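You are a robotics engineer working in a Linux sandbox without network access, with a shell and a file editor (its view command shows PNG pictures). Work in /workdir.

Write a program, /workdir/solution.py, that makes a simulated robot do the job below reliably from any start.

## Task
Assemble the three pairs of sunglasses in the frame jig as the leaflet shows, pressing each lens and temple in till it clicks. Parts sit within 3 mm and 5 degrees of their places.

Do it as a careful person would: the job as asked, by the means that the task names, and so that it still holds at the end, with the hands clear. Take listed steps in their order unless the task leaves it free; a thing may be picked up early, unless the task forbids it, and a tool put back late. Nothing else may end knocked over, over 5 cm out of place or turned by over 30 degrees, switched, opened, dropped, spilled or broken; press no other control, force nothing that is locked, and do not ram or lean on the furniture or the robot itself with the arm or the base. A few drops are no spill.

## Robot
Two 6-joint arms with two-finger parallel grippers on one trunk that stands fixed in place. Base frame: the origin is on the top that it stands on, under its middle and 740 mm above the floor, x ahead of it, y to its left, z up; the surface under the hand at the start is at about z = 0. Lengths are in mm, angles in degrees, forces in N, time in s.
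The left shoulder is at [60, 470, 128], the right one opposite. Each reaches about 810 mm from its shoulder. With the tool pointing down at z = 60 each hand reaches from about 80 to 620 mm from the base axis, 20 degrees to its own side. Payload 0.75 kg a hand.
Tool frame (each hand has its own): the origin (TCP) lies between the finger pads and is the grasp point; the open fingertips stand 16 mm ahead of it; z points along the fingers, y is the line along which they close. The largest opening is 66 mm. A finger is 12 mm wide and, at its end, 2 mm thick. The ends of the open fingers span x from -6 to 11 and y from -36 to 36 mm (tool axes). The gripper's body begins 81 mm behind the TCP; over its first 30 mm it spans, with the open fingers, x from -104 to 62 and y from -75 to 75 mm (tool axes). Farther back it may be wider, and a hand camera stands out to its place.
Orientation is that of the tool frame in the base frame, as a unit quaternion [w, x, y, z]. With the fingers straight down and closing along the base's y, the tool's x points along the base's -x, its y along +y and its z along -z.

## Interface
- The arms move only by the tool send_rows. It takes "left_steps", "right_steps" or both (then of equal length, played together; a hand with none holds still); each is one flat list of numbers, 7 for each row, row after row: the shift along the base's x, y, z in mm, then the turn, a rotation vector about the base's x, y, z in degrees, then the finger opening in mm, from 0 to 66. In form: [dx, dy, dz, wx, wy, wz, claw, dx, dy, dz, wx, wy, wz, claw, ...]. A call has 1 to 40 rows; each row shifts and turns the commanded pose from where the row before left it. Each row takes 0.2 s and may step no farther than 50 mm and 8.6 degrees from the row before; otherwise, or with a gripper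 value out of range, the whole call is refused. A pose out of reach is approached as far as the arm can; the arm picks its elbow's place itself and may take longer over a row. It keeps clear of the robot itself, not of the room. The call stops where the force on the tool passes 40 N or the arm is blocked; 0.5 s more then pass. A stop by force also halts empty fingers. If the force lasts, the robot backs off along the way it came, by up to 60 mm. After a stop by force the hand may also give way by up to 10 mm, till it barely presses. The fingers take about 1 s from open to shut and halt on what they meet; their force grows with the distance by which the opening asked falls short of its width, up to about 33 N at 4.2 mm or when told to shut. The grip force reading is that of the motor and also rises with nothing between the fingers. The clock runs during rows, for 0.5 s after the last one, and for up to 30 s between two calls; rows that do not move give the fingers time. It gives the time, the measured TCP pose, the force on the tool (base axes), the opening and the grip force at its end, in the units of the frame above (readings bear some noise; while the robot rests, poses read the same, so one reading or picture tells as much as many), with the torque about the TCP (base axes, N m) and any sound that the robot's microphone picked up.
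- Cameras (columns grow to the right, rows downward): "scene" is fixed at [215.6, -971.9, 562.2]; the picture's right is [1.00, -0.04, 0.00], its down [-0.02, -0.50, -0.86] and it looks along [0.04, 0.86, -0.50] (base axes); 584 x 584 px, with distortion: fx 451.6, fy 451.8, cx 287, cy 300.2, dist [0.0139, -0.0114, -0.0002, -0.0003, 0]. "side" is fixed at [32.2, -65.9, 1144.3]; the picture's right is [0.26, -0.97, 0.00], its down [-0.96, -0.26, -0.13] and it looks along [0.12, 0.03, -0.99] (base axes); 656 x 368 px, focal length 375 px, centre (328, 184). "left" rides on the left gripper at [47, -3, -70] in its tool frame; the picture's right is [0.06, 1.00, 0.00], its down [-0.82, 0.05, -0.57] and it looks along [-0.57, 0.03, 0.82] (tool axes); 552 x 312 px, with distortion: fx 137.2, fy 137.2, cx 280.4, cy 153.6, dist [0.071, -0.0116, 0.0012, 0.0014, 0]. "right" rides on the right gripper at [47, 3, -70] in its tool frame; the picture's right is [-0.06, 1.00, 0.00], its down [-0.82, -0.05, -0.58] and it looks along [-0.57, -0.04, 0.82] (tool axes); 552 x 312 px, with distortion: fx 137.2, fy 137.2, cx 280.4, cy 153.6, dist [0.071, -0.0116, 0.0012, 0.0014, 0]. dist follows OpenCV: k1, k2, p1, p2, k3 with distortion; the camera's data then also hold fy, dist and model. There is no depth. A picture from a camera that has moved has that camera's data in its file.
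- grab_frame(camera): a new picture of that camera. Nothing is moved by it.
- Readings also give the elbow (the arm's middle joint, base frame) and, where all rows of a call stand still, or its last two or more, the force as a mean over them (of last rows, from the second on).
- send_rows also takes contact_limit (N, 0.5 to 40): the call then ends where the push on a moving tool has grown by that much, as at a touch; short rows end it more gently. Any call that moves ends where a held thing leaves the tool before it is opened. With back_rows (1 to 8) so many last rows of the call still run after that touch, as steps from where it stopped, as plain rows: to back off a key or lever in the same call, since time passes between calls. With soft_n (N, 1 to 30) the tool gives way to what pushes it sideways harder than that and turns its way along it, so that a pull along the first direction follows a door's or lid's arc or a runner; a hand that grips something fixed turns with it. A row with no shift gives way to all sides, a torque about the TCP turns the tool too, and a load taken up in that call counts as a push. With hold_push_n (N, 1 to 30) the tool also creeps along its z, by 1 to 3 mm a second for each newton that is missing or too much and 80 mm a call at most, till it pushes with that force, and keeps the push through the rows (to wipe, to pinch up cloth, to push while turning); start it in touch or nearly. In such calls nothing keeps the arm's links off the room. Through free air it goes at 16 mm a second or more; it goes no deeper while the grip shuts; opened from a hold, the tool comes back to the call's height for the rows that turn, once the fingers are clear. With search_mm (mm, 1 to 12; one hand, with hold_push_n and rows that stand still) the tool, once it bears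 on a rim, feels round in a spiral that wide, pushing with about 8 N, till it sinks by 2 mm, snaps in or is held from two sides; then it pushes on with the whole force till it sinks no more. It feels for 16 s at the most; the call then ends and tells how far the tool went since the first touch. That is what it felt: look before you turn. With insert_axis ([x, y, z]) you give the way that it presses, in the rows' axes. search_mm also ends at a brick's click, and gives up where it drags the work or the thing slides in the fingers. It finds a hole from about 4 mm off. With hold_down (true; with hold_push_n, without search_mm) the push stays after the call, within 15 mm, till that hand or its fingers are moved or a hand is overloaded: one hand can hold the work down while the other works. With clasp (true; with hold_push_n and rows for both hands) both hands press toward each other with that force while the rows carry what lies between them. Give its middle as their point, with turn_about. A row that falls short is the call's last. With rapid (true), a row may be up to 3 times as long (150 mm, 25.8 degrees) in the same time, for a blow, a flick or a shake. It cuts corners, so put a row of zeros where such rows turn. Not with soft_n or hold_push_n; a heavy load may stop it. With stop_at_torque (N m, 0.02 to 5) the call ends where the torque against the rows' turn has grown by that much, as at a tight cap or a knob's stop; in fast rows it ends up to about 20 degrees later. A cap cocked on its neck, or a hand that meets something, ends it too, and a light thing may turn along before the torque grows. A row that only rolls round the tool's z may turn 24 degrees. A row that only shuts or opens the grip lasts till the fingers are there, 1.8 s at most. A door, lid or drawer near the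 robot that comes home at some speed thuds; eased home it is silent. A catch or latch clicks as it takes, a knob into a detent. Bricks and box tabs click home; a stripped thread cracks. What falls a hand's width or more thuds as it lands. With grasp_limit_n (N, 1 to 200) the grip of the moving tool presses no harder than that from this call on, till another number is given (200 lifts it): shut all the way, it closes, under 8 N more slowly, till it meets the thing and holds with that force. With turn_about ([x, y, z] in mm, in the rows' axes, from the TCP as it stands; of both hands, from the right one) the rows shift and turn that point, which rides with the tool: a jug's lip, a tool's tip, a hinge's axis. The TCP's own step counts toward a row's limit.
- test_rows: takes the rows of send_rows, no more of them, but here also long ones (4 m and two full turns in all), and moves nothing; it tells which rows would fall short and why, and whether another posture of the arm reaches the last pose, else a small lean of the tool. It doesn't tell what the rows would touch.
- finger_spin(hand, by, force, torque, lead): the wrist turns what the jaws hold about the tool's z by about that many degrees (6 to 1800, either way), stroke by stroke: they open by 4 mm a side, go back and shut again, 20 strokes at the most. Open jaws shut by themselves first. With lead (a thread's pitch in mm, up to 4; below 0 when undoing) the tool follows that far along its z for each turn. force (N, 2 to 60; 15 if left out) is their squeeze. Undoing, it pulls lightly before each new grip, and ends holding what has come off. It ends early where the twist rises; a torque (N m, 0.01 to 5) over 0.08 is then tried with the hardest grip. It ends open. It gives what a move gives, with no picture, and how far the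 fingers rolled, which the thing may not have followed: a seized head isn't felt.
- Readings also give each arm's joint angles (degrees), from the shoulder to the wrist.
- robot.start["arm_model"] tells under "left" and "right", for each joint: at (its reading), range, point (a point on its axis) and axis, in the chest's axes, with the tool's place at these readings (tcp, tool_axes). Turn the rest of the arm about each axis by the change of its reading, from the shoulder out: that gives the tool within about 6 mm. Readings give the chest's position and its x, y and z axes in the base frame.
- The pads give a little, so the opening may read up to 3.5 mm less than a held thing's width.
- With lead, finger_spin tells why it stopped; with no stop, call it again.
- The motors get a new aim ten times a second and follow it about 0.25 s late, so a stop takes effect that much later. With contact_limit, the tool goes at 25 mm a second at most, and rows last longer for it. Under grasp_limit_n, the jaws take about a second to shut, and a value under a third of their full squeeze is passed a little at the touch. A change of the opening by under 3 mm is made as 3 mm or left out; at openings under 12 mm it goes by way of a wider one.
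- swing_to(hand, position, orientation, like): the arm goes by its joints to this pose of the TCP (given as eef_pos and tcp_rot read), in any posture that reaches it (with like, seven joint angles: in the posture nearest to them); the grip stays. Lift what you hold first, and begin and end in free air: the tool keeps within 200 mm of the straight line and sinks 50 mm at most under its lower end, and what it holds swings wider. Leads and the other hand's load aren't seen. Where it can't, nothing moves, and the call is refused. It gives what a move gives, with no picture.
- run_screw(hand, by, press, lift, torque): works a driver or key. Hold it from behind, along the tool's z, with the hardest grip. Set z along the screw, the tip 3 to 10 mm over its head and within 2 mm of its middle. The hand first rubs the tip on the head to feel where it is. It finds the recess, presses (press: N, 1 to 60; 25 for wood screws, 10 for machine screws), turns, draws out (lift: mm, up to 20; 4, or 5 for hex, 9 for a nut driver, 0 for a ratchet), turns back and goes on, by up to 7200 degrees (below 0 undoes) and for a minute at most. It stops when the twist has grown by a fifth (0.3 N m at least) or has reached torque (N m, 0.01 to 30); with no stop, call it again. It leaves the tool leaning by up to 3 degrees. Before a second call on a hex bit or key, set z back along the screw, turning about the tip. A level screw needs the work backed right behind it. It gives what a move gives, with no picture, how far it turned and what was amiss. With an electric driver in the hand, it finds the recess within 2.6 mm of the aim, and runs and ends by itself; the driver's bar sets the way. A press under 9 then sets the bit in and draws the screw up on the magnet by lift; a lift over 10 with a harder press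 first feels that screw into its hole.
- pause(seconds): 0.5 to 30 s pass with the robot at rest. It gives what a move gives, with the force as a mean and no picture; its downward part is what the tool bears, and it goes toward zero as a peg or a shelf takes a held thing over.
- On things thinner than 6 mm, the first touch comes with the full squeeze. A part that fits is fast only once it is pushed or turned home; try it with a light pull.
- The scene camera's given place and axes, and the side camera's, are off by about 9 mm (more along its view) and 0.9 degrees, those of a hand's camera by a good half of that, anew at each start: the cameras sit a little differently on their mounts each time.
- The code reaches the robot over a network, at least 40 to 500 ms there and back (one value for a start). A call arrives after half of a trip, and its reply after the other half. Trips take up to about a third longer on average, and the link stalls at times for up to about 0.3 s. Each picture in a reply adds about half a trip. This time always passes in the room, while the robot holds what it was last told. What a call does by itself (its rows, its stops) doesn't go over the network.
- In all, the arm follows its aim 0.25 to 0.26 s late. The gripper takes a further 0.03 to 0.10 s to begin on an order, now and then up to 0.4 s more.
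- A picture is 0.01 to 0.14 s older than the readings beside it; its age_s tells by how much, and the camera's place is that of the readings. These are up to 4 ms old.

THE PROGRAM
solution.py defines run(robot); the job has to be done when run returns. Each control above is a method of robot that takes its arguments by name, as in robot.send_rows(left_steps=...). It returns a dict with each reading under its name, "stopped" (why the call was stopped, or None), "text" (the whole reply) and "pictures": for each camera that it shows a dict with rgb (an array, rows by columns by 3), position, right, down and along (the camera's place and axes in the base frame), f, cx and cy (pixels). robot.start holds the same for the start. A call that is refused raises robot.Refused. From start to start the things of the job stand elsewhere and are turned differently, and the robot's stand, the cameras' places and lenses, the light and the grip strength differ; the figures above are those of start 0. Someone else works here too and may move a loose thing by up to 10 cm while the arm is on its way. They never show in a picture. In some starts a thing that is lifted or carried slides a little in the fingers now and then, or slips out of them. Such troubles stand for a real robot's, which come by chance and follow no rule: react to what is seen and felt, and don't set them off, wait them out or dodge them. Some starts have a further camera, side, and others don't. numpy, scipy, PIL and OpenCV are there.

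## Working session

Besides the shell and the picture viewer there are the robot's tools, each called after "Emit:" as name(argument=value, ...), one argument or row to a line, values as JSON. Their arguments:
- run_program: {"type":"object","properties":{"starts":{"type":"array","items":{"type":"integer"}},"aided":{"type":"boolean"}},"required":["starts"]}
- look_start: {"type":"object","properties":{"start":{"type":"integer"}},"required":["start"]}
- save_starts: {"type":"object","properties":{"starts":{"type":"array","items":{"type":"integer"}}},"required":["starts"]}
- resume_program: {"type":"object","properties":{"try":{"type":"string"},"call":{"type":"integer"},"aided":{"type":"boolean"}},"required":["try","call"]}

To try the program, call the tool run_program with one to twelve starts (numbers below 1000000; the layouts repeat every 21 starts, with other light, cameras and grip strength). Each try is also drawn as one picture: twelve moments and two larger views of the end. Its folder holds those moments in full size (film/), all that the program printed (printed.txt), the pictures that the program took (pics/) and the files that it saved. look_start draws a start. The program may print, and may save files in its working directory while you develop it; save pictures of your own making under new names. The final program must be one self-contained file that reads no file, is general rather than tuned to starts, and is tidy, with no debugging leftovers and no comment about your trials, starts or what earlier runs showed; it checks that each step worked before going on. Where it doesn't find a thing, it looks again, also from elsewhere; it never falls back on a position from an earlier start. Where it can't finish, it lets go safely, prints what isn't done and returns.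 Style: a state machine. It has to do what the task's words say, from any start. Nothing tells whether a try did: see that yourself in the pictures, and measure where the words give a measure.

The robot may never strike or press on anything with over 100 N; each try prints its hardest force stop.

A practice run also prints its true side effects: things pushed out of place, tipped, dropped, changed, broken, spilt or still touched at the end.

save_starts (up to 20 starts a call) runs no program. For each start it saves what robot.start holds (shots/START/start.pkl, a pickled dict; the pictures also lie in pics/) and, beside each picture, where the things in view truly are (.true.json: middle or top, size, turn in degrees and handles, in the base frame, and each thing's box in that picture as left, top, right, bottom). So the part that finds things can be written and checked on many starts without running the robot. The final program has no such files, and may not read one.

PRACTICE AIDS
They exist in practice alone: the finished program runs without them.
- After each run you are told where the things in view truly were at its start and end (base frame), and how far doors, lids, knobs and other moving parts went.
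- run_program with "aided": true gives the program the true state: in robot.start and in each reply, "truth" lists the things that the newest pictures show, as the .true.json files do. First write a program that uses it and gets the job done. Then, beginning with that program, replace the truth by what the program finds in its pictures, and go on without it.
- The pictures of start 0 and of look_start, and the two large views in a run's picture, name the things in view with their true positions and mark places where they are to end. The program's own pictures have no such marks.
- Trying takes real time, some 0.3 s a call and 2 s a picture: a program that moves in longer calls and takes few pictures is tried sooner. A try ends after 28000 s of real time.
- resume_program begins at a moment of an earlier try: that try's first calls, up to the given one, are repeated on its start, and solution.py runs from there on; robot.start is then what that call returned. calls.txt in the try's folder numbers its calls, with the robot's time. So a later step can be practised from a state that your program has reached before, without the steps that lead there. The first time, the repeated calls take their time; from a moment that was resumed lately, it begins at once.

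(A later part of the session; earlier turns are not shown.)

```bash
cd /workdir; cat src/j_job.py
```

```text
# ---------------------------------------------------------------- the job, as a state machine

PLACES = ([("front", colour, 0) for colour in STATIONS]
          + [(kind, colour, side) for kind in ("lens", "temple") for side in (1, -1) for colour in STATIONS])
FRAME_REDNESS = {"red": 1.7, "brown": 0.98, "black": 0.57}
REDNESS = {"front": FRAME_REDNESS, "temple": FRAME_REDNESS, "lens": {"red": 0.52, "brown": 1.15, "black": 0.1}}
SQUEEZE = {"front": 200, "lens": 12, "temple": 200}
MOST_TRIES, MOST_SETBACKS = 18, 45
PLUG_TWIST = {1: 2.0, -1: -1.6}
PLUG_AIMS = [(-0.1, -0.4), (-0.1, -0.4), (-0.3, -0.8), (0.2, -0.7), (-0.5, -0.4), (0, 0), (-0.4, -1.1), (0.4, -0.2)]


def name(place):
    kind, colour, side = place
    return f"the {colour} pair's {['', 'left ', 'right '][side]}{kind}"


def station(colour):
    return shift(STATIONS[colour], 0, JIG_TOP)


def identify(parts, places):
    """Gives the places of one kind to the parts whose colour and hand suit them best."""
    gains = np.zeros((len(parts), len(places)))
    for (row, part), (column, (kind, colour, side)) in itertools.product(enumerate(parts), enumerate(places)):
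        misfit = abs(part.redness - REDNESS[kind][colour]) / (0.4 if kind == "lens" else 0.3 * REDNESS[kind][colour])
        gains[row, column] = (misfit < 1) * (3 - 2 * misfit + side * part.leftness + part.quality)
    owners = {}
    for row, column in zip(*linear_sum_assignment(gains.clip(0), maximize=True)):
        part, (_, colour, side) = parts[row], places[column]
        if gains[row, column] > 0:
            owners[places[column]], part.colour = part, colour
            if side == -part.side:
                part.pose = twin(part).pose
                part.set_side(side)
    return owners


class Job:
    """Each state is a method that does one step, checks it, and returns the next state."""

    def __init__(self, robot):
        self.robot, self.room = robot, Room([Arm(robot, "left"), Arm(robot, "right")])
        self.filled, self.tries = {}, dict.fromkeys(PLACES, 0)
        self.uncalibrated, self.searches, self.setbacks = list(self.room.arms), 0, []
        self.place = self.part = self.move = None

    def run(self, state):
        while state != self.finish:
            print(state.__name__.upper(), 't', self.robot.t, 'cpu', time.process_time())  # dev
            try:
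                state = state()
            except Exception as trouble:
                print('SETBACK', trouble, traceback.format_exc().split('\n')[-6:-4] if isinstance(trouble, Setback) else traceback.format_exc())  # dev
                self.setbacks.append(trouble)
                state = self.recover if len(self.setbacks) < MOST_SETBACKS + 5 else self.finish
        self.finish()

    # ------------------------------------------------------------ getting to know the workplace

    def prepare(self):
        """Raises both hands and calibrates each arm on the jig."""
        room = self.room
        for arm in room.arms:
            arm.anchor()
            if arm.pose[2, 3] < 200:
                arm.travel([arm.reach(raised(arm.pose, 200 - arm.pose[2, 3]))])
        while self.uncalibrated:
            arm = self.uncalibrated[0]
            room.park(arm.other)
            calibrate(room, arm)
            self.uncalibrated.pop(0)
            if self.uncalibrated:
                arm.other.mount = arm.mount
        return self.search

    def search(self):
        """Looks over the whole workplace, each time from other directions, for the parts that are still missing."""
        room, shots = self.room, []
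        self.searches += 1
        for arm in room.arms[::-1]:
            room.park(arm.other)
            shots += survey(room, arm, (70, 0, 35, -35)[self.searches % 4])
        print('survey', [shot.n for shot in shots])  # dev
        room.fixtures.update(find_fixtures(shots))
        shots = screened(shots, room.fixtures)
        if not room.parts and "tray" in room.fixtures:
            room.parts = [Part("lens", room.fixtures["tray"][0] @ shift(x, y, POST_TOP), int(np.sign(y))) for x, y, _ in POSTS]
            for lens in room.parts:
                lens.leftness = lens.side
        if self.place is not None and self.place[0] == "lens":
            self.gather(Part("lens", None, self.place[2], self.place[1]), 1, shots)
        for kind, count in (("front", 3), ("temple", 6), ("temple", 6)):
            self.gather(Part(kind), count - sum(part.kind == kind and part.colour != "none" for part in room.parts), shots)
        return self.choose

    def gather(self, shape, count, shots):
        """Takes note of so many more parts of a shape, as far as the pictures show them."""
        room = self.room
        if count > 0:
            shots = without_flanks(shots, room.fixtures) if shape.kind == "temple" else shots
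            found = spot(shape, without(shots, room.hiding(shape) if shape.kind == "lens" else room.parts), room.relief())
            print('   spotted', shape.kind, [(round(part.quality, 2), *part.middle.round().tolist()) for part in found[:count + 1]])  # dev
            room.parts += [part for part in found if part.quality > LIKELY[shape.kind] and overlap(part, room.parts) < 0.8][:count]

    def inspect(self):
        """Looks at a part from close by and from several sides; looks around if it is not where it was."""
        room, part = self.room, self.part
        part.looks += 1
        astray = part.kind == "lens" and abs(part.leftness) < 0.5
        arms = room.arms[::1 if part.middle[1] > (20 if part.kind == "front" else 120) else -1]
        shots = close_ups(room, arms, part.points, *{"front": (130, 3), "lens": (125, 2 + 2 * astray), "temple": (115, 4)}[part.kind])
        others, floor, before = room.hiding(part), room.relief(), part.middle
        shots, part.quality = without(screened(shots, room.fixtures), others), 0
        if part.kind == "temple":
            shots = without_flanks(shots, room.fixtures)
        if shots:
            examine(part, shots, floor)
            print('   inspect', part, [shot.n for shot in shots], part.quality, part.middle, 'moved', norm(part.middle - before))  # dev
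            if part.quality < (CERTAIN if part.kind == "temple" else SURE[part.kind]):
                area = [np.clip([middle - 170, middle + 170], *limits) for middle, limits in zip(part.middle, WORKPLACE)]
                lost = part.quality < SURE[part.kind]
                part.prefer([found for found in spot(part, shots, floor, area, 4)
                             if overlap(found, others) < 0.8 and (lost or overlap(found, [part]) > 0.3)])
            if part.quality < CERTAIN and (astray or part.kind == "temple"):
                part.prefer([examine(variant, shots, floor) for variant in variants(part)])
        if part.quality > (SURE if part.looks < 2 else LIKELY)[part.kind] and norm(part.middle - before) < 25:
            part.known, part.redness = True, redness(part, shots)
            if astray or part.kind == "temple":
                part.leftness += leftness(part, shots)
            print('   known', part.redness, part.leftness, part.face)  # dev
        elif part.quality < LIKELY[part.kind] - 0.08 or part.looks > 3:
            room.parts.remove(part)
        return self.choose

    # ------------------------------------------------------------ deciding

    def goal(self, place):
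        """Where a part is brought before it is pressed home, and the front that takes it."""
        kind, colour, side = place
        if kind == "front":
            return station(colour), None
        front = self.filled["front", colour, 0]
        if kind == "lens":
            return front.pose @ shift(0, side * EYE_CENTRE, RIM_TOP), front
        return front.pose @ shift(*SOCKET_MOUTH * [1, side, 1]) @ rz(PLUG_TWIST[side]), front

    def open_places(self):
        """The places of the leaflet's current step that are still to be filled."""
        places = [place for place in PLACES if place not in self.filled and self.tries[place] < MOST_TRIES
                  and (place[0] == "front" or ("front", place[1], 0) in self.filled)]
        return [place for place in places if place[0] == places[0][0]]

    def choose(self):
        """Picks the next thing to do."""
        snapshot(self.robot, self)  # dev
        room = self.room
        self.place, self.move = None, None
        for arm in room.arms:
            arm.clicked = False
        if len(self.setbacks) >= MOST_SETBACKS:
            return self.finish
        for place in [place for place, part in self.filled.items() if not part.known]:
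            self.filled.pop(place).done = False
        unknown = [part for part in room.loose if not part.known]
        if unknown:
            self.part = max(unknown, key=lambda part: (part.kind == "front", part.kind == "lens", part.quality))
            return self.inspect
        places = self.open_places()
        if not places:
            return self.finish
        kind = places[0][0]
        parts = [part for part in room.loose if part.kind == kind]
        for part in parts:
            part.colour = "none"
        owners = identify(parts, [place for place in PLACES if place[0] == kind and place not in self.filled])
        for place, part in owners.items():
            if kind == "front" and place in places and is_seated(part.pose, station(place[1])):
                return self.fill(place, part)
        if kind == "front":
            places.sort(key=lambda place: len(lying_over(carry(station(place[1]), front_spine()),
                                                         [part for part in room.loose if part is not owners.get(place)], 13, -FAR)))
        elif kind == "temple":
            places = ([place for place in places if place in owners and owners[place].upside_down]
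                      + [place for place in places if place[2] == places[0][2]])
        self.place = min(places, key=lambda place: self.tries[place] // 4)
        if self.place not in owners:
            self.tries[self.place] += 2
            return self.search
        self.part = owners[self.place]
        return self.plan

    def plan(self):
        """Finds a grip for the chosen part; if there is none, or others are in the way, something is set aside first."""
        room, part = self.room, self.part
        goal, front = self.goal(self.place)
        in_eye = (part.kind == "lens" and not (part.upside_down or part.jammed)
                  and norm(difference(part.pose, goal) * [1, 1, 0, 0, 0, 0.4]) < 7)
        if in_eye:
            part.pose = raised(goal, -1)
        move = best_move(room, part, "turn over") if part.upside_down else best_move(room, part, "assemble", goal, front)
        move = move or best_move(room, part, "set aside")
        self.tries[self.place] += 1
        if move is None:
            part.known = False
            raise Setback(f"{name(self.place)} cannot be gripped")
        if in_eye:
            self.move = move
            return self.press
        self.move = first_move(room, move)
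        print('   for', name(self.place), ':', self.move.purpose, self.move.part, self.move.part.middle, self.move.arm.side, 'cost', self.move.cost, 'open', self.move.grip.opening, self.move.grip.held[:3, 3], self.move.grip.held[:3, 2], [str(b) for b in self.move.blockers])  # dev
        return self.pick

    def fill(self, place, part):
        self.filled[place], part.done, part.known = part, True, True
        print('DONE', name(place))  # dev
        return self.choose

    # ------------------------------------------------------------ taking and laying down

    def pick(self):
        """Looks at the part once more from right above, takes it, and lifts it."""
        room, move = self.room, self.move
        part, arm, grip = move.part, move.arm, move.grip
        room.park(arm.other)
        arm.claw = grip.opening
        room.go(arm, backed(part.pose @ grip.taking, 28))
        shots = without(screened([arm.look()], room.fixtures), room.hiding(part))
        found = fit_part(part, shots, part.pose, information(1.5, 1.5, 1, 1, 1, 1))
        print('   hover', shots[0].n, found.score, found.count, difference(found.pose, part.pose))  # dev
        if found.score < 0.5 and part.looks < 3:
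            part.known = False
            raise Setback(f"a {part.kind} is no longer where it was")
        part.pose, part.known, part.jammed, part.looks = found.pose, False, False, 0
        tool = part.pose @ grip.taking
        tips, play = carry(tool, finger_skin(grip.opening)), (grip.opening - grip.width) / 6.5
        if (tips[:, 2] - room.relief()(tips)).min() < 2.5:
            arm.descend(backed(tool, 9), PADS, play)
            arm.glide(tool, 4, np.array([0, 0, -2.5]))
        else:
            arm.lower(tool, PADS, 9, play, 4)
        print('   down', carry(arm.pose, PADS) - carry(tool, PADS), (tips[:, 2] - room.relief()(tips)).min())  # dev
        arm.shut(SQUEEZE[part.kind])
        print('   shut', arm.opening)  # dev
        edgewise = part.kind == "temple" and EMPTY < arm.opening < TEMPLE_THICKNESS
        if not edgewise and abs(arm.opening - grip.width) > (3.5 if part.kind == "lens" else 2.3):
            arm.relax()
            self.let_go(arm, max(grip.opening, arm.opening + 8))
            raise Setback(f"the fingers did not get hold of a {part.kind}")
        held = by_faces(grip.held) if edgewise else grip.held
        arm.load, arm.grip = part, held @ shift(*(inverse(tool) @ arm.pose)[:3, 3] * [1, 0, 1])
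        for pose in way_up(room, arm):
            arm.glide(pose, 8)
        self.check_load(arm, False)
        if edgewise or (part.kind == "temple" and part.quality < 0.6):
            return self.set_down
        if move.purpose == "assemble":
            return {"front": self.seat, "lens": self.lay_in, "temple": self.plug_in}[part.kind]
        if move.purpose == "turn over":
            return self.hand_over if part.kind == "temple" else self.tip_over
        return self.set_down

    def check_load(self, arm, settled=True):
        if arm.opening < EMPTY:
            raise Setback(f"a {arm.load.kind} has slipped from the fingers")
        return measure_load(self.room, arm, settled)

    @staticmethod
    def let_go(arm, opening, retreat=None):
        """Opens the fingers where they are and draws them away, upwards unless a shift of the tool is given."""
        if arm.load is not None:
            arm.load.pose, arm.load = arm.pose @ inverse(arm.grip), None
        arm.set_claw(opening, 4)
        arm.glide(backed(arm.pose, 28) if retreat is None else arm.pose @ retreat, 8)

    def set_down(self):
        """Lays the held part on a bare place of the mat."""
        room = self.room
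        arm = next(arm for arm in room.arms if arm.load is not None)
        part, pose = arm.load, free_place(room, arm, resting(arm.load, arm.grip))
        print('   place', pose[:3, 3], heading(pose[:3, 2]))  # dev
        room.go(arm, raised(pose @ arm.grip, 30))
        self.check_load(arm)
        arm.glide(raised(pose @ arm.grip, 8))
        arm.glide(pose @ arm.grip, 4, np.array([0, 0, -1.5]))
        arm.relax()
        self.let_go(arm, arm.opening + 10)
        part.pose = pose
        return self.choose

    def tip_over(self):
        """Turns a lens over by tilting it beyond upright close over the mat and letting it go."""
        room, arm = self.room, self.move.arm
        lens, pose = arm.load, free_place(room, arm, arm.grip @ ry(TIPPED) @ inverse(arm.grip))
        room.go(arm, raised(pose @ arm.grip, 30))
        arm.glide(pose @ arm.grip)
        self.let_go(arm, arm.opening + 16)
        lens.pose, lens.leftness = fallen(lens, pose, room.relief()), 0.03 * lens.side
        return self.choose

    def hand_over(self):
        """Turns a temple over by passing it, upright, to the other hand."""
        room, giver = self.room, self.move.arm
        temple, taker = giver.load, giver.other
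        pose, grip = meeting(room, giver)
        print('   meeting', pose[:3, 3], heading(pose[:3, 0]))  # dev
        room.go(giver, pose @ giver.grip)
        self.check_load(giver)
        tool, taker.claw = temple.pose @ grip, 36
        room.go(taker, tool @ shift(z=-50))
        taker.look()  # dev
        taker.glide(tool)
        taker.look()  # dev
        taker.shut(SQUEEZE["temple"])
        print('   taken', taker.opening, difference(taker.pose, tool))  # dev
        if not EMPTY < taker.opening < 9:
            self.let_go(taker, 36, shift(z=-50))
            raise Setback("the other hand did not get hold of the temple")
        taker.load, taker.grip = temple, inverse(temple.pose) @ taker.pose
        self.let_go(giver, 26, shift(z=-45))
        room.park(giver)
        return self.set_down

    # ------------------------------------------------------------ assembling

    def seat(self):
        """Lowers a front into its station; whether it sits there is seen when it is inspected next."""
        room, arm = self.room, self.move.arm
        front, goal = arm.load, station(arm.load.colour)
        room.go(arm, raised(goal @ arm.grip, 30))
        shot, = without([self.check_load(arm)], room.parts, 2)
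        jig = fit(lambda at, reach: JIG.observe(shot, at, reach), np.eye(4), information(1.5, 1.5, 1.5, 0.3, 0.3, 0.3), (2, 1, 0.7))
        print('   jig', jig.score, jig.count, difference(jig.pose, np.eye(4)))  # dev
        tool, middle = jig.pose @ goal @ arm.grip, inverse(arm.grip)[:3, 3]
        arm.lower(raised(tool, 8), middle, 6, 1.2)
        arm.glide(tool, 3, np.array([0, 0, -4.0]))
        print('   seat', difference(arm.pose @ inverse(arm.grip), jig.pose @ goal))  # dev
        arm.relax()
        self.let_go(arm, arm.opening + 10)
        front.pose = goal
        return self.choose

    def lay_in(self):
        """Lowers a lens over its eye till the fingertips are just clear of the rim, and lets it go.

        A lens that stirs in the fingers on its way down, or meets the rim too soon, is raised and measured anew.
        """
        room, arm = self.room, self.move.arm
        lens, (eye, front) = arm.load, self.goal(self.place)
        for last in (False, False, True):
            clear_of_rim = first_reached(arm, [raised(eye @ arm.grip, height) for height in (70, 55)])
            if clear_of_rim is not None:
                room.go(arm, clear_of_rim)
                self.check_load(arm)
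            room.go(arm, raised(eye @ arm.grip, 30))
            goal, opening = register(room, self.check_load(arm), front) @ eye, arm.opening
            tool, middle = goal @ arm.grip, inverse(arm.grip)[:3, 3]
            tool = raised(tool, goal[2, 3] - carry(tool, finger_skin(opening))[:, 2].min() + 2.2)
            short = arm.lower(tool, middle, 8, 0.8)
            if last or (short < 1.5 and abs(arm.opening - opening) < 0.1):
                break
            print('   anew', short, arm.opening - opening)  # dev
            arm.glide(raised(arm.pose, 25), 8)
        print('   laid', difference(arm.pose @ inverse(arm.grip), goal), carry(arm.pose, finger_skin(arm.opening))[:, 2].min() - goal[2, 3])  # dev
        arm.set_claw(arm.opening + 3.3, 4)
        self.let_go(arm, arm.opening + 5)
        lens.pose, lens.known = raised(goal, -1), True
        return self.press

    def press(self):
        """Presses the middle of a lens with the shut fingers till it clicks."""
        room, arm, lens = self.room, self.move.arm, self.move.part
        held, middle = lens.pose @ self.move.grip.held, carry(lens.pose, (-1, 0, LENS_THICKNESS))
        tool = pinch(middle, heading(-held[:3, 0]), -np.degrees(np.arcsin(held[2, 0])), True)
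        if norm(difference(arm.pose, tool)[:3]) > 50:
            room.park(arm.other)
            room.go(arm, raised(tool, 30))
        arm.set_claw(0, 5)
        for most in (24, 32):
            arm.descend(raised(tool, 6), PADS, 2.5)
            arm.glide(raised(tool, -2), 3, np.zeros(3))
            for _ in arm.pressing(4, most):
                print('   F', _, carry(arm.pose, PADS) - carry(tool, PADS), arm.reply[arm.side + '_force'], arm.clicked)  # dev
                if not arm.clicked and carry(arm.pose, PADS)[2] < carry(tool, PADS)[2] - 4.5:
                    lens.known, lens.leftness = False, 0.0
                    raise Setback("a lens has missed its eye")
            if arm.clicked:
                return self.withdraw
            arm.relax()
            arm.glide(raised(arm.pose, 30), 8)
            arm.look()  # dev
        if arm.clicked:
            return self.withdraw
        lens.known, lens.leftness, lens.jammed = False, 0.0, True
        raise Setback("a lens does not click")

    def plug_in(self):
        """Steers a temple's plug into its socket under both cameras' eyes and pushes it till it clicks."""
        room, arm = self.room, self.move.arm
        temple, (socket, front) = arm.load, self.goal(self.place)
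        room.go(arm, raised(socket @ arm.grip, 30))
        self.check_load(arm)
        arm.other.claw = OPEN
        mouth, watch = socket, watch_point(room, arm.other, socket)
        if watch is not None:
            room.go(arm.other, watch)
        for aside in PLUG_AIMS:
            tip = inverse(arm.grip)[:3, 3]
            arm.descend(raised(mouth @ arm.grip, 12), tip)
            arm.sink(tip, mouth[:3, 3] + [0, 0, 7])
            mouth = measure_plug(room, arm, front, watch is not None) @ socket
            print('   leftness', temple.leftness)  # dev
            if watch is not None and temple.leftness * temple.side < 0:
                raise Setback("the temple belongs to the other side")
            if self.find_socket(arm, mouth, mouth[:3, 3] + [*aside, 0]) and self.push_home(arm, mouth):
                return self.withdraw
            arm.glide(raised(arm.pose, 9), 3)
            arm.glide(raised(mouth @ arm.grip, 28))
            self.check_load(arm)
        raise Setback("the temple did not click")

    @staticmethod
    def find_socket(arm, mouth, aim):
        """Brings the plug to an aim in the socket's mouth and starts it in; tells whether it got there."""
        tip, miss = inverse(arm.grip)[:3, 3], difference(mouth, arm.load.pose)
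        print('   over', miss)  # dev
        if norm(miss[:2]) > 2.5 or norm(miss[3:5]) > 2.5 or abs(miss[5]) > 2:
            return False
        miss = arm.sink(tip, aim + [0, 0, 1.2])
        print('   mouth', miss)  # dev
        if norm(miss[:2]) > 0.8:
            return False
        for _ in range(3):
            miss = aim - carry(arm.pose, tip)
            if miss[2] < 2:
                arm.inch(tip, np.r_[miss[:2] * (miss[2] < -0.3), -1.5], (1, 1, 0.6), False)
                print('   in', carry(arm.pose, tip) - mouth[:3, 3])  # dev
        return True

    @staticmethod
    def push_home(arm, mouth):
        """Pushes lightly till the plug has sunk in, and only then hard; tells whether it clicked."""
        def is_in():
            return 2 < mouth[2, 3] - (arm.pose @ inverse(arm.grip))[2, 3] < PLUG_LENGTH + 2.5

        for _ in range(3):
            for force in arm.pressing(3):
                print('   F', force, difference(arm.pose @ inverse(arm.grip), mouth), arm.reply[arm.side + '_force'], arm.opening, arm.clicked)  # dev
                if force >= 6 and not is_in():
                    break
            if arm.clicked:
                break
            arm.relax()
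            if not is_in():
                break
        return arm.clicked

    def withdraw(self):
        """Takes the hand off a lens or a temple that has clicked."""
        arm, part, (goal, front) = self.move.arm, self.move.part, self.goal(self.place)
        arm.relax()
        if part.kind == "temple":
            self.let_go(arm, 20, shift(z=-40))
            part.pose = raised(goal, -PLUG_LENGTH)
        else:
            arm.glide(raised(arm.pose, 30), 8)
            part.pose = raised(goal, LENS_SEAT - RIM_TOP)
            front.model = Model(front.model.pieces + [carry(inverse(front.pose) @ part.pose, part.model.pieces[0])])
        return self.fill(self.place, part)

    # ------------------------------------------------------------ setbacks and the end

    def recover(self):
        """Gets clear, notes what has been dropped, and lays down what is still held."""
        if self.uncalibrated:
            return self.prepare
        if self.move is not None and self.move.arm.clicked and self.move.purpose == "assemble" and self.move.part.kind != "front":
            return self.withdraw
        room = self.room
        for arm in room.arms:
            arm.set_claw(arm.claw)
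            if arm.load is not None and arm.opening < EMPTY:
                part, arm.load = arm.load, None
                part.pose, part.leftness = fallen(part, arm.pose @ inverse(arm.grip), room.relief()), np.clip(part.leftness, -0.04, 0.04)
            if room.gauge(arm)(arm.body(arm.q)).min() < 10:
                arm.glide(raised(arm.pose, 20), 8)
        holders = [arm for arm in room.arms if arm.load is not None]
        if holders:
            room.park(holders[0].other)
            return self.set_down
        return self.choose if self.searches else self.search

    def finish(self):
        """Lets go of what could not be laid down, takes the hands away, and tells what is not done."""
        for arm in self.room.arms:
            try:
                if arm.load is not None:
                    below = self.room.gauge(arm)(arm.body(arm.q)).min()
                    while below > 3:
                        arm.glide(raised(arm.pose, -below))
                        below = self.room.gauge(arm)(arm.body(arm.q)).min()
                    self.let_go(arm, arm.opening + 10)
                self.room.park(arm)
            except Exception as trouble:
                print(f"The {arm.side} hand could not be taken away: {trouble}.")
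        missing = [name(place) for place in PLACES if place not in self.filled]
        print("Not done: " + ", ".join(missing) + "." if missing else "All three pairs are assembled.")
        if self.setbacks:
            print("Setbacks on the way: " + "; ".join(map(str, self.setbacks)) + ".")


def is_seated(pose, goal):
    miss = difference(pose, goal)
    print('   seated?', miss) if norm(miss[:2]) < 10 else None  # dev
    return norm(miss[:2]) < 2.5 and miss[2] < 1.8 and norm(miss[3:]) < 2.5


def fallen(part, pose, floor):
    """A guess at where a part lies that has fallen from a pose."""
    middle = carry(pose, part.spine).mean(0)
    rest = rz(heading(pose[:3, 2])) @ lying(part.side, WORKING_FACE) if part.kind == "temple" else rz(heading(pose[:3, 0]))
    return shift(*middle[:2], floor(middle)) @ rest


def run(robot):
    job = Job(robot)
    job.run(job.prepare)
```

```bash
cd /workdir; cat src/d_arm.py src/b_models.py
```

```text
# ---------------------------------------------------------------- an arm

class Setback(Exception):
    """A step did not go as planned and has to be tried anew."""


FRICTION_BAND = np.array([0.18, 0.6, 0.4, 0.2, 0.2, 0.2])
IDLE_BAND, LOAD_FRICTION = np.array([0.16, 0.46, 0.33, 0.14, 0.21, 0.17]), np.array([0, 0.5, 0.3, 0.3, 0, 0])
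CREEP = np.array([0.17, 0.03, 0.1, 0.2, 0.2, 0.2])
JOINT_STIFFNESS = np.array([43.0, 265.0, 227.0, 78.0, 37.0, 10.4])
WEIGHT_SHARES, SAG = np.array([0.27, 0.465, 0.265]), np.array([0, 0.19, 0.11, 0.47, 0.25, 0])
STEP_NOISE = np.array([0.04, 0.06, 0.06, 0.15, 0.07, 0.15])
OPEN, EMPTY, MID_REACH = 66.0, 1.5, 350.0


def sagging(q):
    """How far the arm's own weight turns each joint."""
    heights = [WEIGHT_SHARES @ np.array(links(np.zeros(3), q + step))[:, 2, 3] for step in np.r_[[np.zeros(6)], 0.01 * np.eye(6)]]
    return SAG * (heights[0] - heights[1:]) / 0.01


class Friction:
    """Running estimate of how the joints follow their aims.

    A joint only creeps until its aim lies beyond a lead plus or minus a band; both grow with the weight
    that it bears. Whenever the tool is told to turn, it also takes up a small unknown twist, which stays
    as long as it is only shifted.
    """

    def __init__(self):
        self.state, self.sag = np.r_[np.zeros(6), IDLE_BAND, 0, 0, 0], np.zeros(6)
        self.spread = np.diag(np.r_[0.25 * FRICTION_BAND, 0.25 * FRICTION_BAND, 0, 0, 0] ** 2)

    def band(self, sag):
        return self.state[6:12] + LOAD_FRICTION * np.abs(sag)

    def aim(self, q, way=0):
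        """The aims that bring the joints to rest at q, each turning its way."""
        sag = sagging(q)
        return q + self.state[:6] - sag + way * self.band(sag)

    def disturb(self, drift, twist=0.0):
        if twist:
            self.state[12:] = self.spread[12:] = self.spread[:, 12:] = 0
        self.spread += np.diag(np.r_[drift * FRICTION_BAND * [0.3, 1, 1, 1, 1, 0.3], 0.3 * drift * FRICTION_BAND, [twist] * 3] ** 2)

    def pull(self, gaps, twisting):
        return gaps + twisting @ self.state[12:] - self.state[:6] + self.sag

    def response(self, gaps, twisting):
        """How far the joints will move; twisting tells how a twist of the tool changes their aims."""
        pull, band = self.pull(gaps, twisting), self.band(self.sag)
        return pull - (1 - CREEP) * np.clip(pull, -band, band)

    def slack(self, gaps, twisting):
        """How far the aims could grow before the joints move."""
        return np.maximum(self.band(self.sag) - self.pull(gaps, twisting), 0)

    def learn(self, gaps, twisting, moved, noise):
        pull, band = self.pull(gaps, twisting), self.band(self.sag)
        way = np.where(np.abs(moved) > CREEP * band + 1.5 * noise, np.sign(moved), np.sign(pull) * (np.abs(pull) > band))
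        share = np.where(way == 0, CREEP, 1)
        rows = np.c_[-np.diag(share), -np.diag(way * (1 - CREEP)), share[:, None] * twisting]
        gain = self.spread @ rows.T @ np.linalg.inv(rows @ self.spread @ rows.T + np.diag(noise**2))
        self.state += gain @ (moved - share * pull + way * (1 - CREEP) * band)
        self.state[6:12] = np.clip(self.state[6:12], 0.3 * IDLE_BAND, 3 * IDLE_BAND)
        self.spread -= gain @ rows @ self.spread


class Arm:
    """One arm with its camera. Poses are true ones in the jig's frame, joints are as they are read."""

    def __init__(self, robot, side):
        self.robot, self.side, self.sign = robot, side, 1 if side == "left" else -1
        start = robot.start
        self.shoulder = np.add(start["chest position"], start["arm_model"][side]["point"][1])
        self.mount, self.offsets, self.friction = shift(-MID_REACH), np.zeros(6), Friction()
        self.claw, self.load, self.grip, self.other, self.clicked = OPEN, None, np.eye(4), None, False
        self.note(start)
        self.command, self.adrift = self.read_pose, True
        self.view = Shot(start["pictures"][side])
        self.read_camera = self.camera = inverse(self.read_pose) @ self.view.pose

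    def note(self, reply):
        w, x, y, z = reply[self.side + "_tcp_rot"]
        self.read_pose = frame(Rotation.from_quat([x, y, z, w]).as_matrix(), reply[self.side + "_eef_pos"])
        q = backward(self.shoulder, self.read_pose)
        angles = np.delete(reply[self.side + "_joint angles"], 2) * np.where([1, 0, 0, 1, 0, 1], -self.sign, 1)
        slopes = jacobian(self.shoulder, q)
        self.q = q + np.linalg.solve(slopes.T @ slopes + 0.7 * np.eye(6), 0.7 * np.clip(angles - q, -0.5, 0.5))
        self.opening, self.reply, self.friction.sag = reply[self.side + "_grip_width"], reply, sagging(self.q)

    def hear(self, reply):
        self.note(reply)
        self.other.note(reply)
        self.clicked |= any(sound in str(reply.get("heard")) for sound in ("snap", "click"))

    def place(self, q):
        return self.mount @ forward(self.shoulder, q + self.offsets)

    @property
    def pose(self):
        return self.place(self.q)

    @property
    def aim(self):
        return backward(self.shoulder, self.command)

    def joints(self, pose):
        """Joints for a pose; None where it is out of reach."""
        q = backward(self.shoulder, inverse(self.mount) @ pose)
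        if q is None or (q - self.offsets < JOINT_LOW).any() or (q - self.offsets > JOINT_HIGH).any():
            return None
        return q - self.offsets

    def reach(self, pose):
        """Joints for a pose or, where that is just too far, for one a little nearer."""
        inward = unit(carry(self.mount, self.shoulder) - carry(pose, (0, 0, -HAND)))
        for way in np.arange(0, 12, 0.25):
            q = self.joints(shift(*way * inward) @ pose)
            if q is not None:
                return q
        raise Setback(f"the {self.side} arm cannot reach that far")

    def bulk(self, q):
        """Points on the hand's body and the forearm."""
        elbow, _, tool = links(self.shoulder, q + self.offsets)
        return carry(self.mount, np.r_[carry(tool, HAND_SKIN), carry(elbow @ ry(q[2] - 90), FOREARM_SKIN)])

    def body(self, q):
        """Points on the forearm, the hand, its fingers and its load."""
        points = finger_skin(self.claw if self.load is None else self.opening)
        if self.load is not None:
            points = np.r_[points, carry(inverse(self.grip), self.load.spine)]
        return np.r_[self.bulk(q), carry(self.place(q), points)]

    def anchor(self):
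        """Gives the arm an absolute goal where it is, so that its commanded pose is known exactly."""
        goal = forward(self.shoulder, self.friction.aim(self.q))
        x, y, z, w = Rotation.from_matrix(goal[:3, :3]).as_quat().tolist()
        try:
            self.hear(self.robot.swing_to(hand=self.side, position=goal[:3, 3].tolist(), orientation=[w, x, y, z],
                                          like=self.reply[self.side + "_joint angles"]))
            self.command, self.adrift = self.read_pose if self.reply["stopped"] else goal, False
        except self.robot.Refused:
            pass

    def send(self, commands, **options):
        """Sends one row for each commanded pose; tells whether all of them ran."""
        for first in range(0, len(commands), 40):
            poses = [self.command, *commands[first:first + 40]]
            rows = [float(v) for a, b in zip(poses, poses[1:]) for v in (*difference(b, a), self.claw)]
            self.hear(self.robot.send_rows(**{self.side + "_steps": rows}, **options))
            if self.reply["stopped"] or "out of reach" in self.reply["text"]:
                self.command, self.adrift = self.read_pose, True
                return False
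            self.command = poses[-1]
        return True

    def hindrance(self):
        return Setback(f"the {self.side} arm was stopped on its way ({self.reply['stopped'] or 'out of reach'})")

    def play(self, aims, **options):
        return self.send([forward(self.shoulder, aim) for aim in aims], **options)

    def paced(self, aims, length=45.0, angle=8.2):
        """The aims with as many between them as the limits of a row ask for."""
        rows, last = [], self.aim
        for aim in aims:
            ways = [forward(self.shoulder, q) for q in np.linspace(last, aim, 9)]
            longest = np.max([(norm(step[:3]) / length, norm(step[3:]) / angle)
                              for step in map(difference, ways[1:], ways)])
            rows += list(np.linspace(last, aim, int(8 * longest) + 2)[1:])
            last = aim
        return rows

    def drive(self, aims, length=45.0):
        self.friction.disturb(0.06, 0.25)
        if not self.play(self.paced(aims, length)):
            raise self.hindrance()

    def travel(self, waypoints):
        """A quick move by the joints through free air."""
        before = [self.q, *waypoints][-2]
        way = np.sign(waypoints[-1] - before) * (np.abs(waypoints[-1] - before) > FRICTION_BAND)
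        aims = [self.friction.aim(q) for q in waypoints[:-1]] + [self.friction.aim(waypoints[-1], way)]
        self.drive(np.repeat(aims, 2, axis=0), 45.0 if self.load is None else 32.0)
        self.friction.disturb(0.15)
        self.learn_from(before, 0.35 * FRICTION_BAND + 0.1)

    def learn_from(self, before, noise):
        twisting = np.linalg.inv(jacobian(self.shoulder, self.q))[:, 3:]
        self.friction.learn(self.aim - before, twisting, self.q - before, noise)

    def line(self, goal, pace):
        """Joints along the straight way to a pose, and the way each joint turns there."""
        poses = between(self.pose, goal, steps_needed(self.pose, goal, pace, pace / 2))
        path = np.array([self.q] + [self.reach(pose) for pose in poses])
        return path, np.clip(np.diff(path, axis=0) * len(poses) / 0.04, -1, 1)

    def glide(self, goal, pace=6.0, force=None):
        """A straight move in which each joint's aim leads it by its friction, ending in a push if one is given."""
        path, ways = self.line(goal, pace)
        aims = list(map(self.friction.aim, path, [ways[0], *ways]))
        if force is not None:
            aims += list(aims[-1] + np.linspace(0, 1, 2 + int(norm(force) / 3))[1:, None] * self.strain(force))
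        self.drive(aims + aims[-1:])
        if force is None and not self.adrift:
            self.learn_from(path[0], 0.2 * FRICTION_BAND + 0.06)

    def descend(self, goal, point, tolerance=1.5):
        """Glides down to a pose, if need be anew, till a point on the tool is near its place and the shoulder leads."""
        if self.adrift:
            self.anchor()
        for again in (True, True, True, False):
            shoulder = self.q[1]
            self.glide(goal)
            miss = carry(goal, point) - carry(self.pose, point)
            print('   descend', miss, difference(goal, self.pose)[3:], self.q[1] - shoulder)  # dev
            if not again or (norm(miss * [1, 1, 0.35]) < tolerance and self.q[1] > shoulder + 0.08):
                return
            self.glide(raised(goal, 16))

    def strain(self, force):
        """The turn of the joints' aims with which the fingertips exert a force."""
        slopes = jacobian(self.shoulder, self.q)
        levers = slopes[:3] + np.radians(np.cross(slopes[3:].T, FINGERTIP * self.read_pose[:3, 2])).T
        return np.degrees(np.degrees(levers.T @ (force @ self.mount[:3, :3])) / 1000 / JOINT_STIFFNESS)

    def pressing(self, step, most=32):
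        """Presses down harder and harder till a click is heard, yielding each force."""
        base = self.friction.aim(self.q, self.line(raised(self.pose, -1), 6)[1][-1])
        for force in range(step, most + 1, step):
            if self.clicked or not self.play(self.paced([base + self.strain(np.array([0, 0, -force]))] * 3)):
                return
            yield force

    def relax(self):
        """Puts each aim in the middle of its joint's band, so that the arm neither presses nor creeps."""
        self.drive([self.friction.aim(self.q)])

    def inch(self, point, miss, weights=(1, 1, 0.3), free=True):
        """One small shift of the command, chosen so that a point on the tool makes up for a miss.

        The shoulder is kept bearing on its friction, so that the tool can go on sinking evenly.
        """
        aiming = np.linalg.inv(jacobian(self.shoulder, self.aim))
        slopes = np.array([carry(self.place(self.q + 0.01 * step), point) for step in np.eye(6)]).T
        slopes = 100 * (slopes - carry(self.pose, point)[:, None])
        before, gaps, random = self.q, self.aim - self.q, np.random.default_rng(0)
        best = np.zeros(3)
        for spread in (10, 4, 1.5, 0.5, 0.15):
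            shifts = np.r_[[best], best + random.normal(0, spread, (2000, 3))]
            ahead = gaps + shifts @ aiming[:, :3].T
            moves, slack = self.friction.response(ahead, aiming[:, 3:]), self.friction.slack(ahead, aiming[:, 3:])
            cost = norm(np.c_[(moves @ slopes.T - miss) * weights, 0.05 * shifts, 0.12 * moves * norm(slopes.T), 6 * slack[:, 1]])
            best = shifts[np.where(norm(shifts) > 1.1, cost, np.inf).argmin()]
        if not self.send([shift(*best) @ self.command] * 2):
            raise self.hindrance()
        if free:
            self.friction.disturb(0.04)
            self.friction.learn(self.aim - before, aiming[:, 3:], self.q - before, STEP_NOISE)

    def sink(self, point, goal, patience=2):
        """Lowers a point on the tool in small steps, steering it over a goal, till it is there or bears on something."""
        miss, stalls = goal - carry(self.pose, point), 0
        for _ in range(16):
            if miss[2] > -0.5 or norm(miss[:2]) > 3 or stalls == patience:
                break
            self.inch(point, np.maximum(miss, [-np.inf, -np.inf, min(-1.2, miss[2] / 3)]), free=miss[2] < -2.5)
            before, miss = miss, goal - carry(self.pose, point)
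            stalls += -2.5 < miss[2] < before[2] + 0.3
        return miss

    def lower(self, goal, point, height, tolerance, patience=2):
        """Brings a point on the tool down to its place at a pose, from some height on in small steps; tells how far above it stays."""
        for leniency in (1, 1, 1.3, 1.7):
            self.descend(raised(goal, height), point)
            miss = self.sink(point, carry(goal, point), patience)
            print('   sunk', miss)  # dev
            if norm(miss[:2]) < leniency * tolerance:
                return -miss[2]
            self.glide(raised(goal, height + 16))
        raise Setback(f"the {self.side} arm cannot be steered finely enough")

    def set_claw(self, claw, rows=3, **options):
        """Opens or shuts the fingers while the arm stands still."""
        self.claw = min(claw, OPEN)
        self.send([self.command] * rows, **options)

    def shut(self, squeeze):
        self.set_claw(0, 10, grasp_limit_n=squeeze)

    def look(self):
        """A picture with the fingers masked out."""
        shot = Shot(self.robot.grab_frame(camera=self.side)["pictures"][self.side])
        shot.q, shot.opening, shot.tool = self.q, self.opening, self.pose
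        shot.pose = shot.tool @ self.camera
        shot.free &= 1 - shot.cover(fingers(self.opening), shot.tool, 2)
        return shot

    def foresee(self, tool):
        """The camera as it would stand with the tool in a pose, and what its fingers would leave free."""
        shot = copy.copy(self.view)
        shot.pose = tool @ self.camera
        shot.free = self.view.free & 1 - shot.cover(fingers(self.claw if self.load is None else self.opening), tool, 2)
        return shot

    def viewpoint(self, target, distance, yaw, tilt=0.0, lean=0.0):
        """Tool pose from which the camera has a clear sight of a point."""
        return shift(*target) @ rz(yaw) @ DOWN @ ry(-tilt) @ rx(lean) @ shift(*[0.1 * distance, 0, -distance] - self.camera[:3, 3])
# ---------------------------------------------------------------- shapes of the things

def oval(harmonics, angles):
    """Points of a closed curve given by the Fourier terms of its radius."""
    radius = harmonics[0] + sum(c * np.cos(k * angles) + s * np.sin(k * angles)
                                for k, (c, s) in enumerate(harmonics[1:], 1))
    return np.c_[radius * np.cos(angles), radius * np.sin(angles)]


def level(points, height):
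    return np.c_[points, np.full(len(points), height)]


def prism(profile, ys):
    """Corners of an (x, z) profile drawn out along y."""
    return np.array([(x, y, z) for y in ys for x, z in profile], float)


def tube(sections):
    """Convex pieces between a row of cross-sections."""
    return [np.r_[a, b] for a, b in zip(sections, sections[1:])]


def mirrored(pieces, side):
    return [piece * [1, side, 1] for piece in pieces]


def skin(xs, ys, zs, spacing):
    """Points on the faces of a box."""
    points = box(*[np.linspace(a, b, int(np.ceil((b - a) / spacing)) + 1) for a, b in (xs, ys, zs)])
    return points[((points == points.min(0)) | (points == points.max(0))).any(1)]


# The jig's frame: origin at mat level under the middle station, x towards the fronts' top edge.
JIG_TOP, EYE_CENTRE = 12.0, 34.5
STATIONS = {"red": 80.0, "brown": 0.0, "black": -80.0}
LENS_COLOURS = {"red": "grey", "brown": "orange", "black": "green"}
PRINTED_EYE = (27.67, (0, 0.72), (-2.32, -0.37), (-1.57, 0.01), (-0.89, 0.01), (0.47, -0.12), (0.28, 0.08), (0.1, 0))
JIG_PLATE = box((-125.3, 122.7), (-97, 97), (0, JIG_TOP))
SEATS = [box((station - 1, station + 23), (65 * side, 78 * side), (JIG_TOP, 20))
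         for station in STATIONS.values() for side in (1, -1)]

POST_TOP, POSTS = 23.3, box((-76, 0, 76), (-37, 37), [0])
TRAY = [box((-105, 105), (-68, 68), (0, 6))] + [box((-10, 10), (-10, 10), (6, POST_TOP)) + post for post in POSTS]
REST = [box((-115, 115), (-80, 80), (0, 6.5))] + [box((-108, 108), (y - 3.5, y + 3.5), (6, 18)) for y in (-58, -11, 11, 58)]
HOLDER = [box((-100, 100), (-40, 40), (0, 34))]
LEAFLET, LEAFLET_LEAN = [box((0, 8), (-210, 210), (0, 290)), box((0, 60), (-130, 130), (0, 290))], 22.0
TRUNK = [box((-80, 62), (-62, 62), (0, 40)), box((-80, 35), (-35, 35), (0, 700))]
PEDESTAL = [box((-200, 102), (-102, 102), (0, 14)), box((-60, 60), (-60, 60), (0, 170))]
NEIGHBOURS = [box((-250, 900), (-900, -605), (0, 250)), box((-150, 900), (470, 900), (0, 170)), box((430, 900), (-900, 900), (0, 900))]


def printed_lines():
    angles = np.linspace(0, 2 * np.pi, 44, endpoint=False)
    ring, ahead = oval(PRINTED_EYE, angles), oval(PRINTED_EYE, angles + 0.01)
    points, tangents = [], []
    for station, side in itertools.product(STATIONS.values(), (-1, 1)):
        points.append(level((ring + [station, EYE_CENTRE]) * [1, side], JIG_TOP))
        tangents.append(level(unit(ahead - ring) * [1, side], 0))
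    return np.concatenate(points), np.concatenate(tangents)


# A front lies on its face, its left eye at +y. A lens has the axes of its front.
EYE = (20.08, (-0.6, 0.71), (-2.73, -0.43), (-1.29, -0.03), (-0.74, 0.12), (0.55, -0.14), (0.44, 0.08), (0.14, 0))
AROUND = np.linspace(0, 2 * np.pi, 29)
RIM_TOP, SOCKET_MOUTH = 5.7, np.array([10.9, 66.4, 11.8])
LENS_SEAT, LENS_THICKNESS, LENS_WIDTH = 2.0, 2.5, 34.2


def eye_ring(outward):
    """The edge of the left eye's opening, moved outward by some millimetres."""
    normals = unit(oval(EYE, AROUND + 0.01) - oval(EYE, AROUND - 0.01))[:, ::-1] * [1, -1]
    return oval(EYE, AROUND) + normals * np.reshape(outward, (-1, 1))


def front_pieces():
    wall = 6.46 + 0.98 * np.cos(AROUND) + 0.28 * np.cos(2 * AROUND) - 0.19 * np.cos(3 * AROUND)
    profile = [(0, 0.7), (0.9, 0), (wall - 1, 0), (wall, 3.1), (wall, 4.8),
               (wall - 0.85, RIM_TOP), (1.8, RIM_TOP), (0, 2.4)]
    rim = np.stack([level(eye_ring(outward) + [0, EYE_CENTRE], z) for outward, z in profile], 1)
    bridge = [prism([(x + 3 * np.cos(a), 3 + 3.6 * np.sin(a)) for a in np.radians(np.arange(0, 360, 45))], [y])
              for x, y in ((11.2, 0), (10.9, 4), (9.5, 9.5))]
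    hinge = [box((5.6, 16.2), (62.5, 70.3), (0, SOCKET_MOUTH[2])), box((5.6, 16.2), (60, 62.5), (0, 6.5))]
    nose_pad = np.array([(-4.9, 8.9, 10.5), (-9.1, 12.2, 8.3), (-0.5, 6.9, 7.3), (-9, 9.8, 7.5), (0, 9.5, 5), (-15, 14, 5)])
    half = tube(rim) + tube(bridge) + hinge + [nose_pad]
    return half + mirrored(half, -1)


def front_spine():
    half = np.r_[level(eye_ring(3.3)[1:] + [0, EYE_CENTRE], 3), [(11, 2.5, 3), (11, 66.5, 3), (11, 66.5, 8)]]
    return np.r_[half, half * [1, -1, 1]]


def lens_pieces(side):
    ring = eye_ring(0.6)
    return mirrored([np.r_[level(ring, 0), level(ring, LENS_THICKNESS)]], side)


def lens_spine(side):
    return level(np.r_[eye_ring(-3)[1:], 0.65 * eye_ring(0)[1::2]] * [1, side], 1.2)


# A temple stands on its plug, its hook towards -x. Knots of the right one: x, y, z, half width, half thickness.
TEMPLE = np.array([(0, 0, 11.2, 4.1, 1.8), (0, 0.15, 34.2, 3.75, 1.7), (0, 0.6, 54.2, 3.3, 1.65), (0, 1.3, 71.2, 2.9, 1.6),
                   (0, 2.15, 84.2, 2.6, 1.55), (-0.6, 2.95, 93.2, 2.45, 1.5), (-2.55, 3.8, 101.2, 2.4, 1.55),
                   (-5.95, 4.8, 109.2, 2.4, 1.6), (-11.05, 6, 117.2, 2.7, 1.65), (-17.55, 7.25, 125.2, 3.1, 1.7),
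                   (-24.65, 8.8, 133.2, 3.6, 1.8), (-34.4, 11.05, 144, 3.55, 1.6)])
PLUG_LENGTH, TEMPLE_THICKNESS = 6.0, 3.5


def temple_pieces(side):
    across = unit(np.gradient(TEMPLE[:, :3] * [1, 0, 1], axis=0))[:, ::-1] * [1, 0, -1]
    octagon = [(1, 0.7), (0.78, 1), (-0.78, 1), (-1, 0.7), (-1, -0.7), (-0.78, -1), (0.78, -1), (1, -0.7)]
    arm = np.stack([TEMPLE[:, :3] + u * across * TEMPLE[:, 3:4] + v * TEMPLE[:, 4:] * [0, 1, 0] for u, v in octagon], 1)
    metal = [box((-2.8, 2.8), (-1.3, 1.3), (0, PLUG_LENGTH)), box((-4.3, 4.3), (-2.3, 2.3), (PLUG_LENGTH, TEMPLE[0, 2]))]
    return mirrored(metal + tube(arm), -side)


def temple_spine(side):
    heights = np.arange(1.5, 144, 3.5)
    return np.stack([np.interp(heights, np.r_[0, TEMPLE[:, 2]], np.r_[0, TEMPLE[:, k]]) for k in range(3)], 1) * [1, -side, 1]


# The hand, in the tool's frame.
FINGERTIP, SHUT_OVERLAP, PAD_MIDDLE = 16.9, 2.1, 3.6
FINGER = [
    np.r_[box((-1.44, 8.58), (-0.13, 1.82), [FINGERTIP]),
          [(-31.2, 8.29, -65.8), (13.2, 8.29, -65.8), (18.7, 23.92, -33.7), (-15.4, 23.92, -29.8), (14.6, 23.92, -65.8)]],
    prism([(17.7, -58.7), (21.2, -58.0), (23.9, -56.4), (25.4, -54.8), (26.5, -52.9), (27.1, -50.8),
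           (27.4, -48.3), (26.9, -45.5), (25.4, -42.5), (16.6, -33.2)], (12, 26.51)),
    box((-0.4, 19.6), (12, 26.51), (-71.8, -54.8)),
]
FINGER_SKIN = np.r_[
    np.concatenate([skin((-1.5 - 0.36 * back, 8.6 + 0.2 * back), (0.1 * back, 1.8 + 0.47 * back),
                         (FINGERTIP - back,) * 2, 3.5 + 0.2 * back) for back in (0, 3, 7, 12, 18, 26, 35, 45)]),
    skin((-31, 28), (8, 27), (-70, -38), 16), skin((-26, 26), (0, 42), (-84, -68), 18)]
HAND_BOXES = [((-30, 30), (-75, 75), (-111, -81)), ((30, 62), (-14, 14), (-96, -64)),
              ((-106, -52), (-23, 23), (-145, -95)), ((-52, -30), (-18, 18), (-145, -111)),
              ((-30, 30), (-30, 30), (-222, -111))]
HAND_SKIN = np.concatenate([skin(*limits, 16) for limits in HAND_BOXES])
FOREARM_SKIN = skin((40, FOREARM), (-32, 32), (-25, 25), 26)


def fingers(opening):
    half = (opening if opening > 0.3 else -SHUT_OVERLAP) / 2
    return [(piece + [0, half, 0]) * [1, side, 1] for side in (1, -1) for piece in FINGER]


def finger_skin(opening):
    half = FINGER_SKIN + [0, opening / 2, 0]
    return np.r_[half, half * [1, -1, 1]]
```

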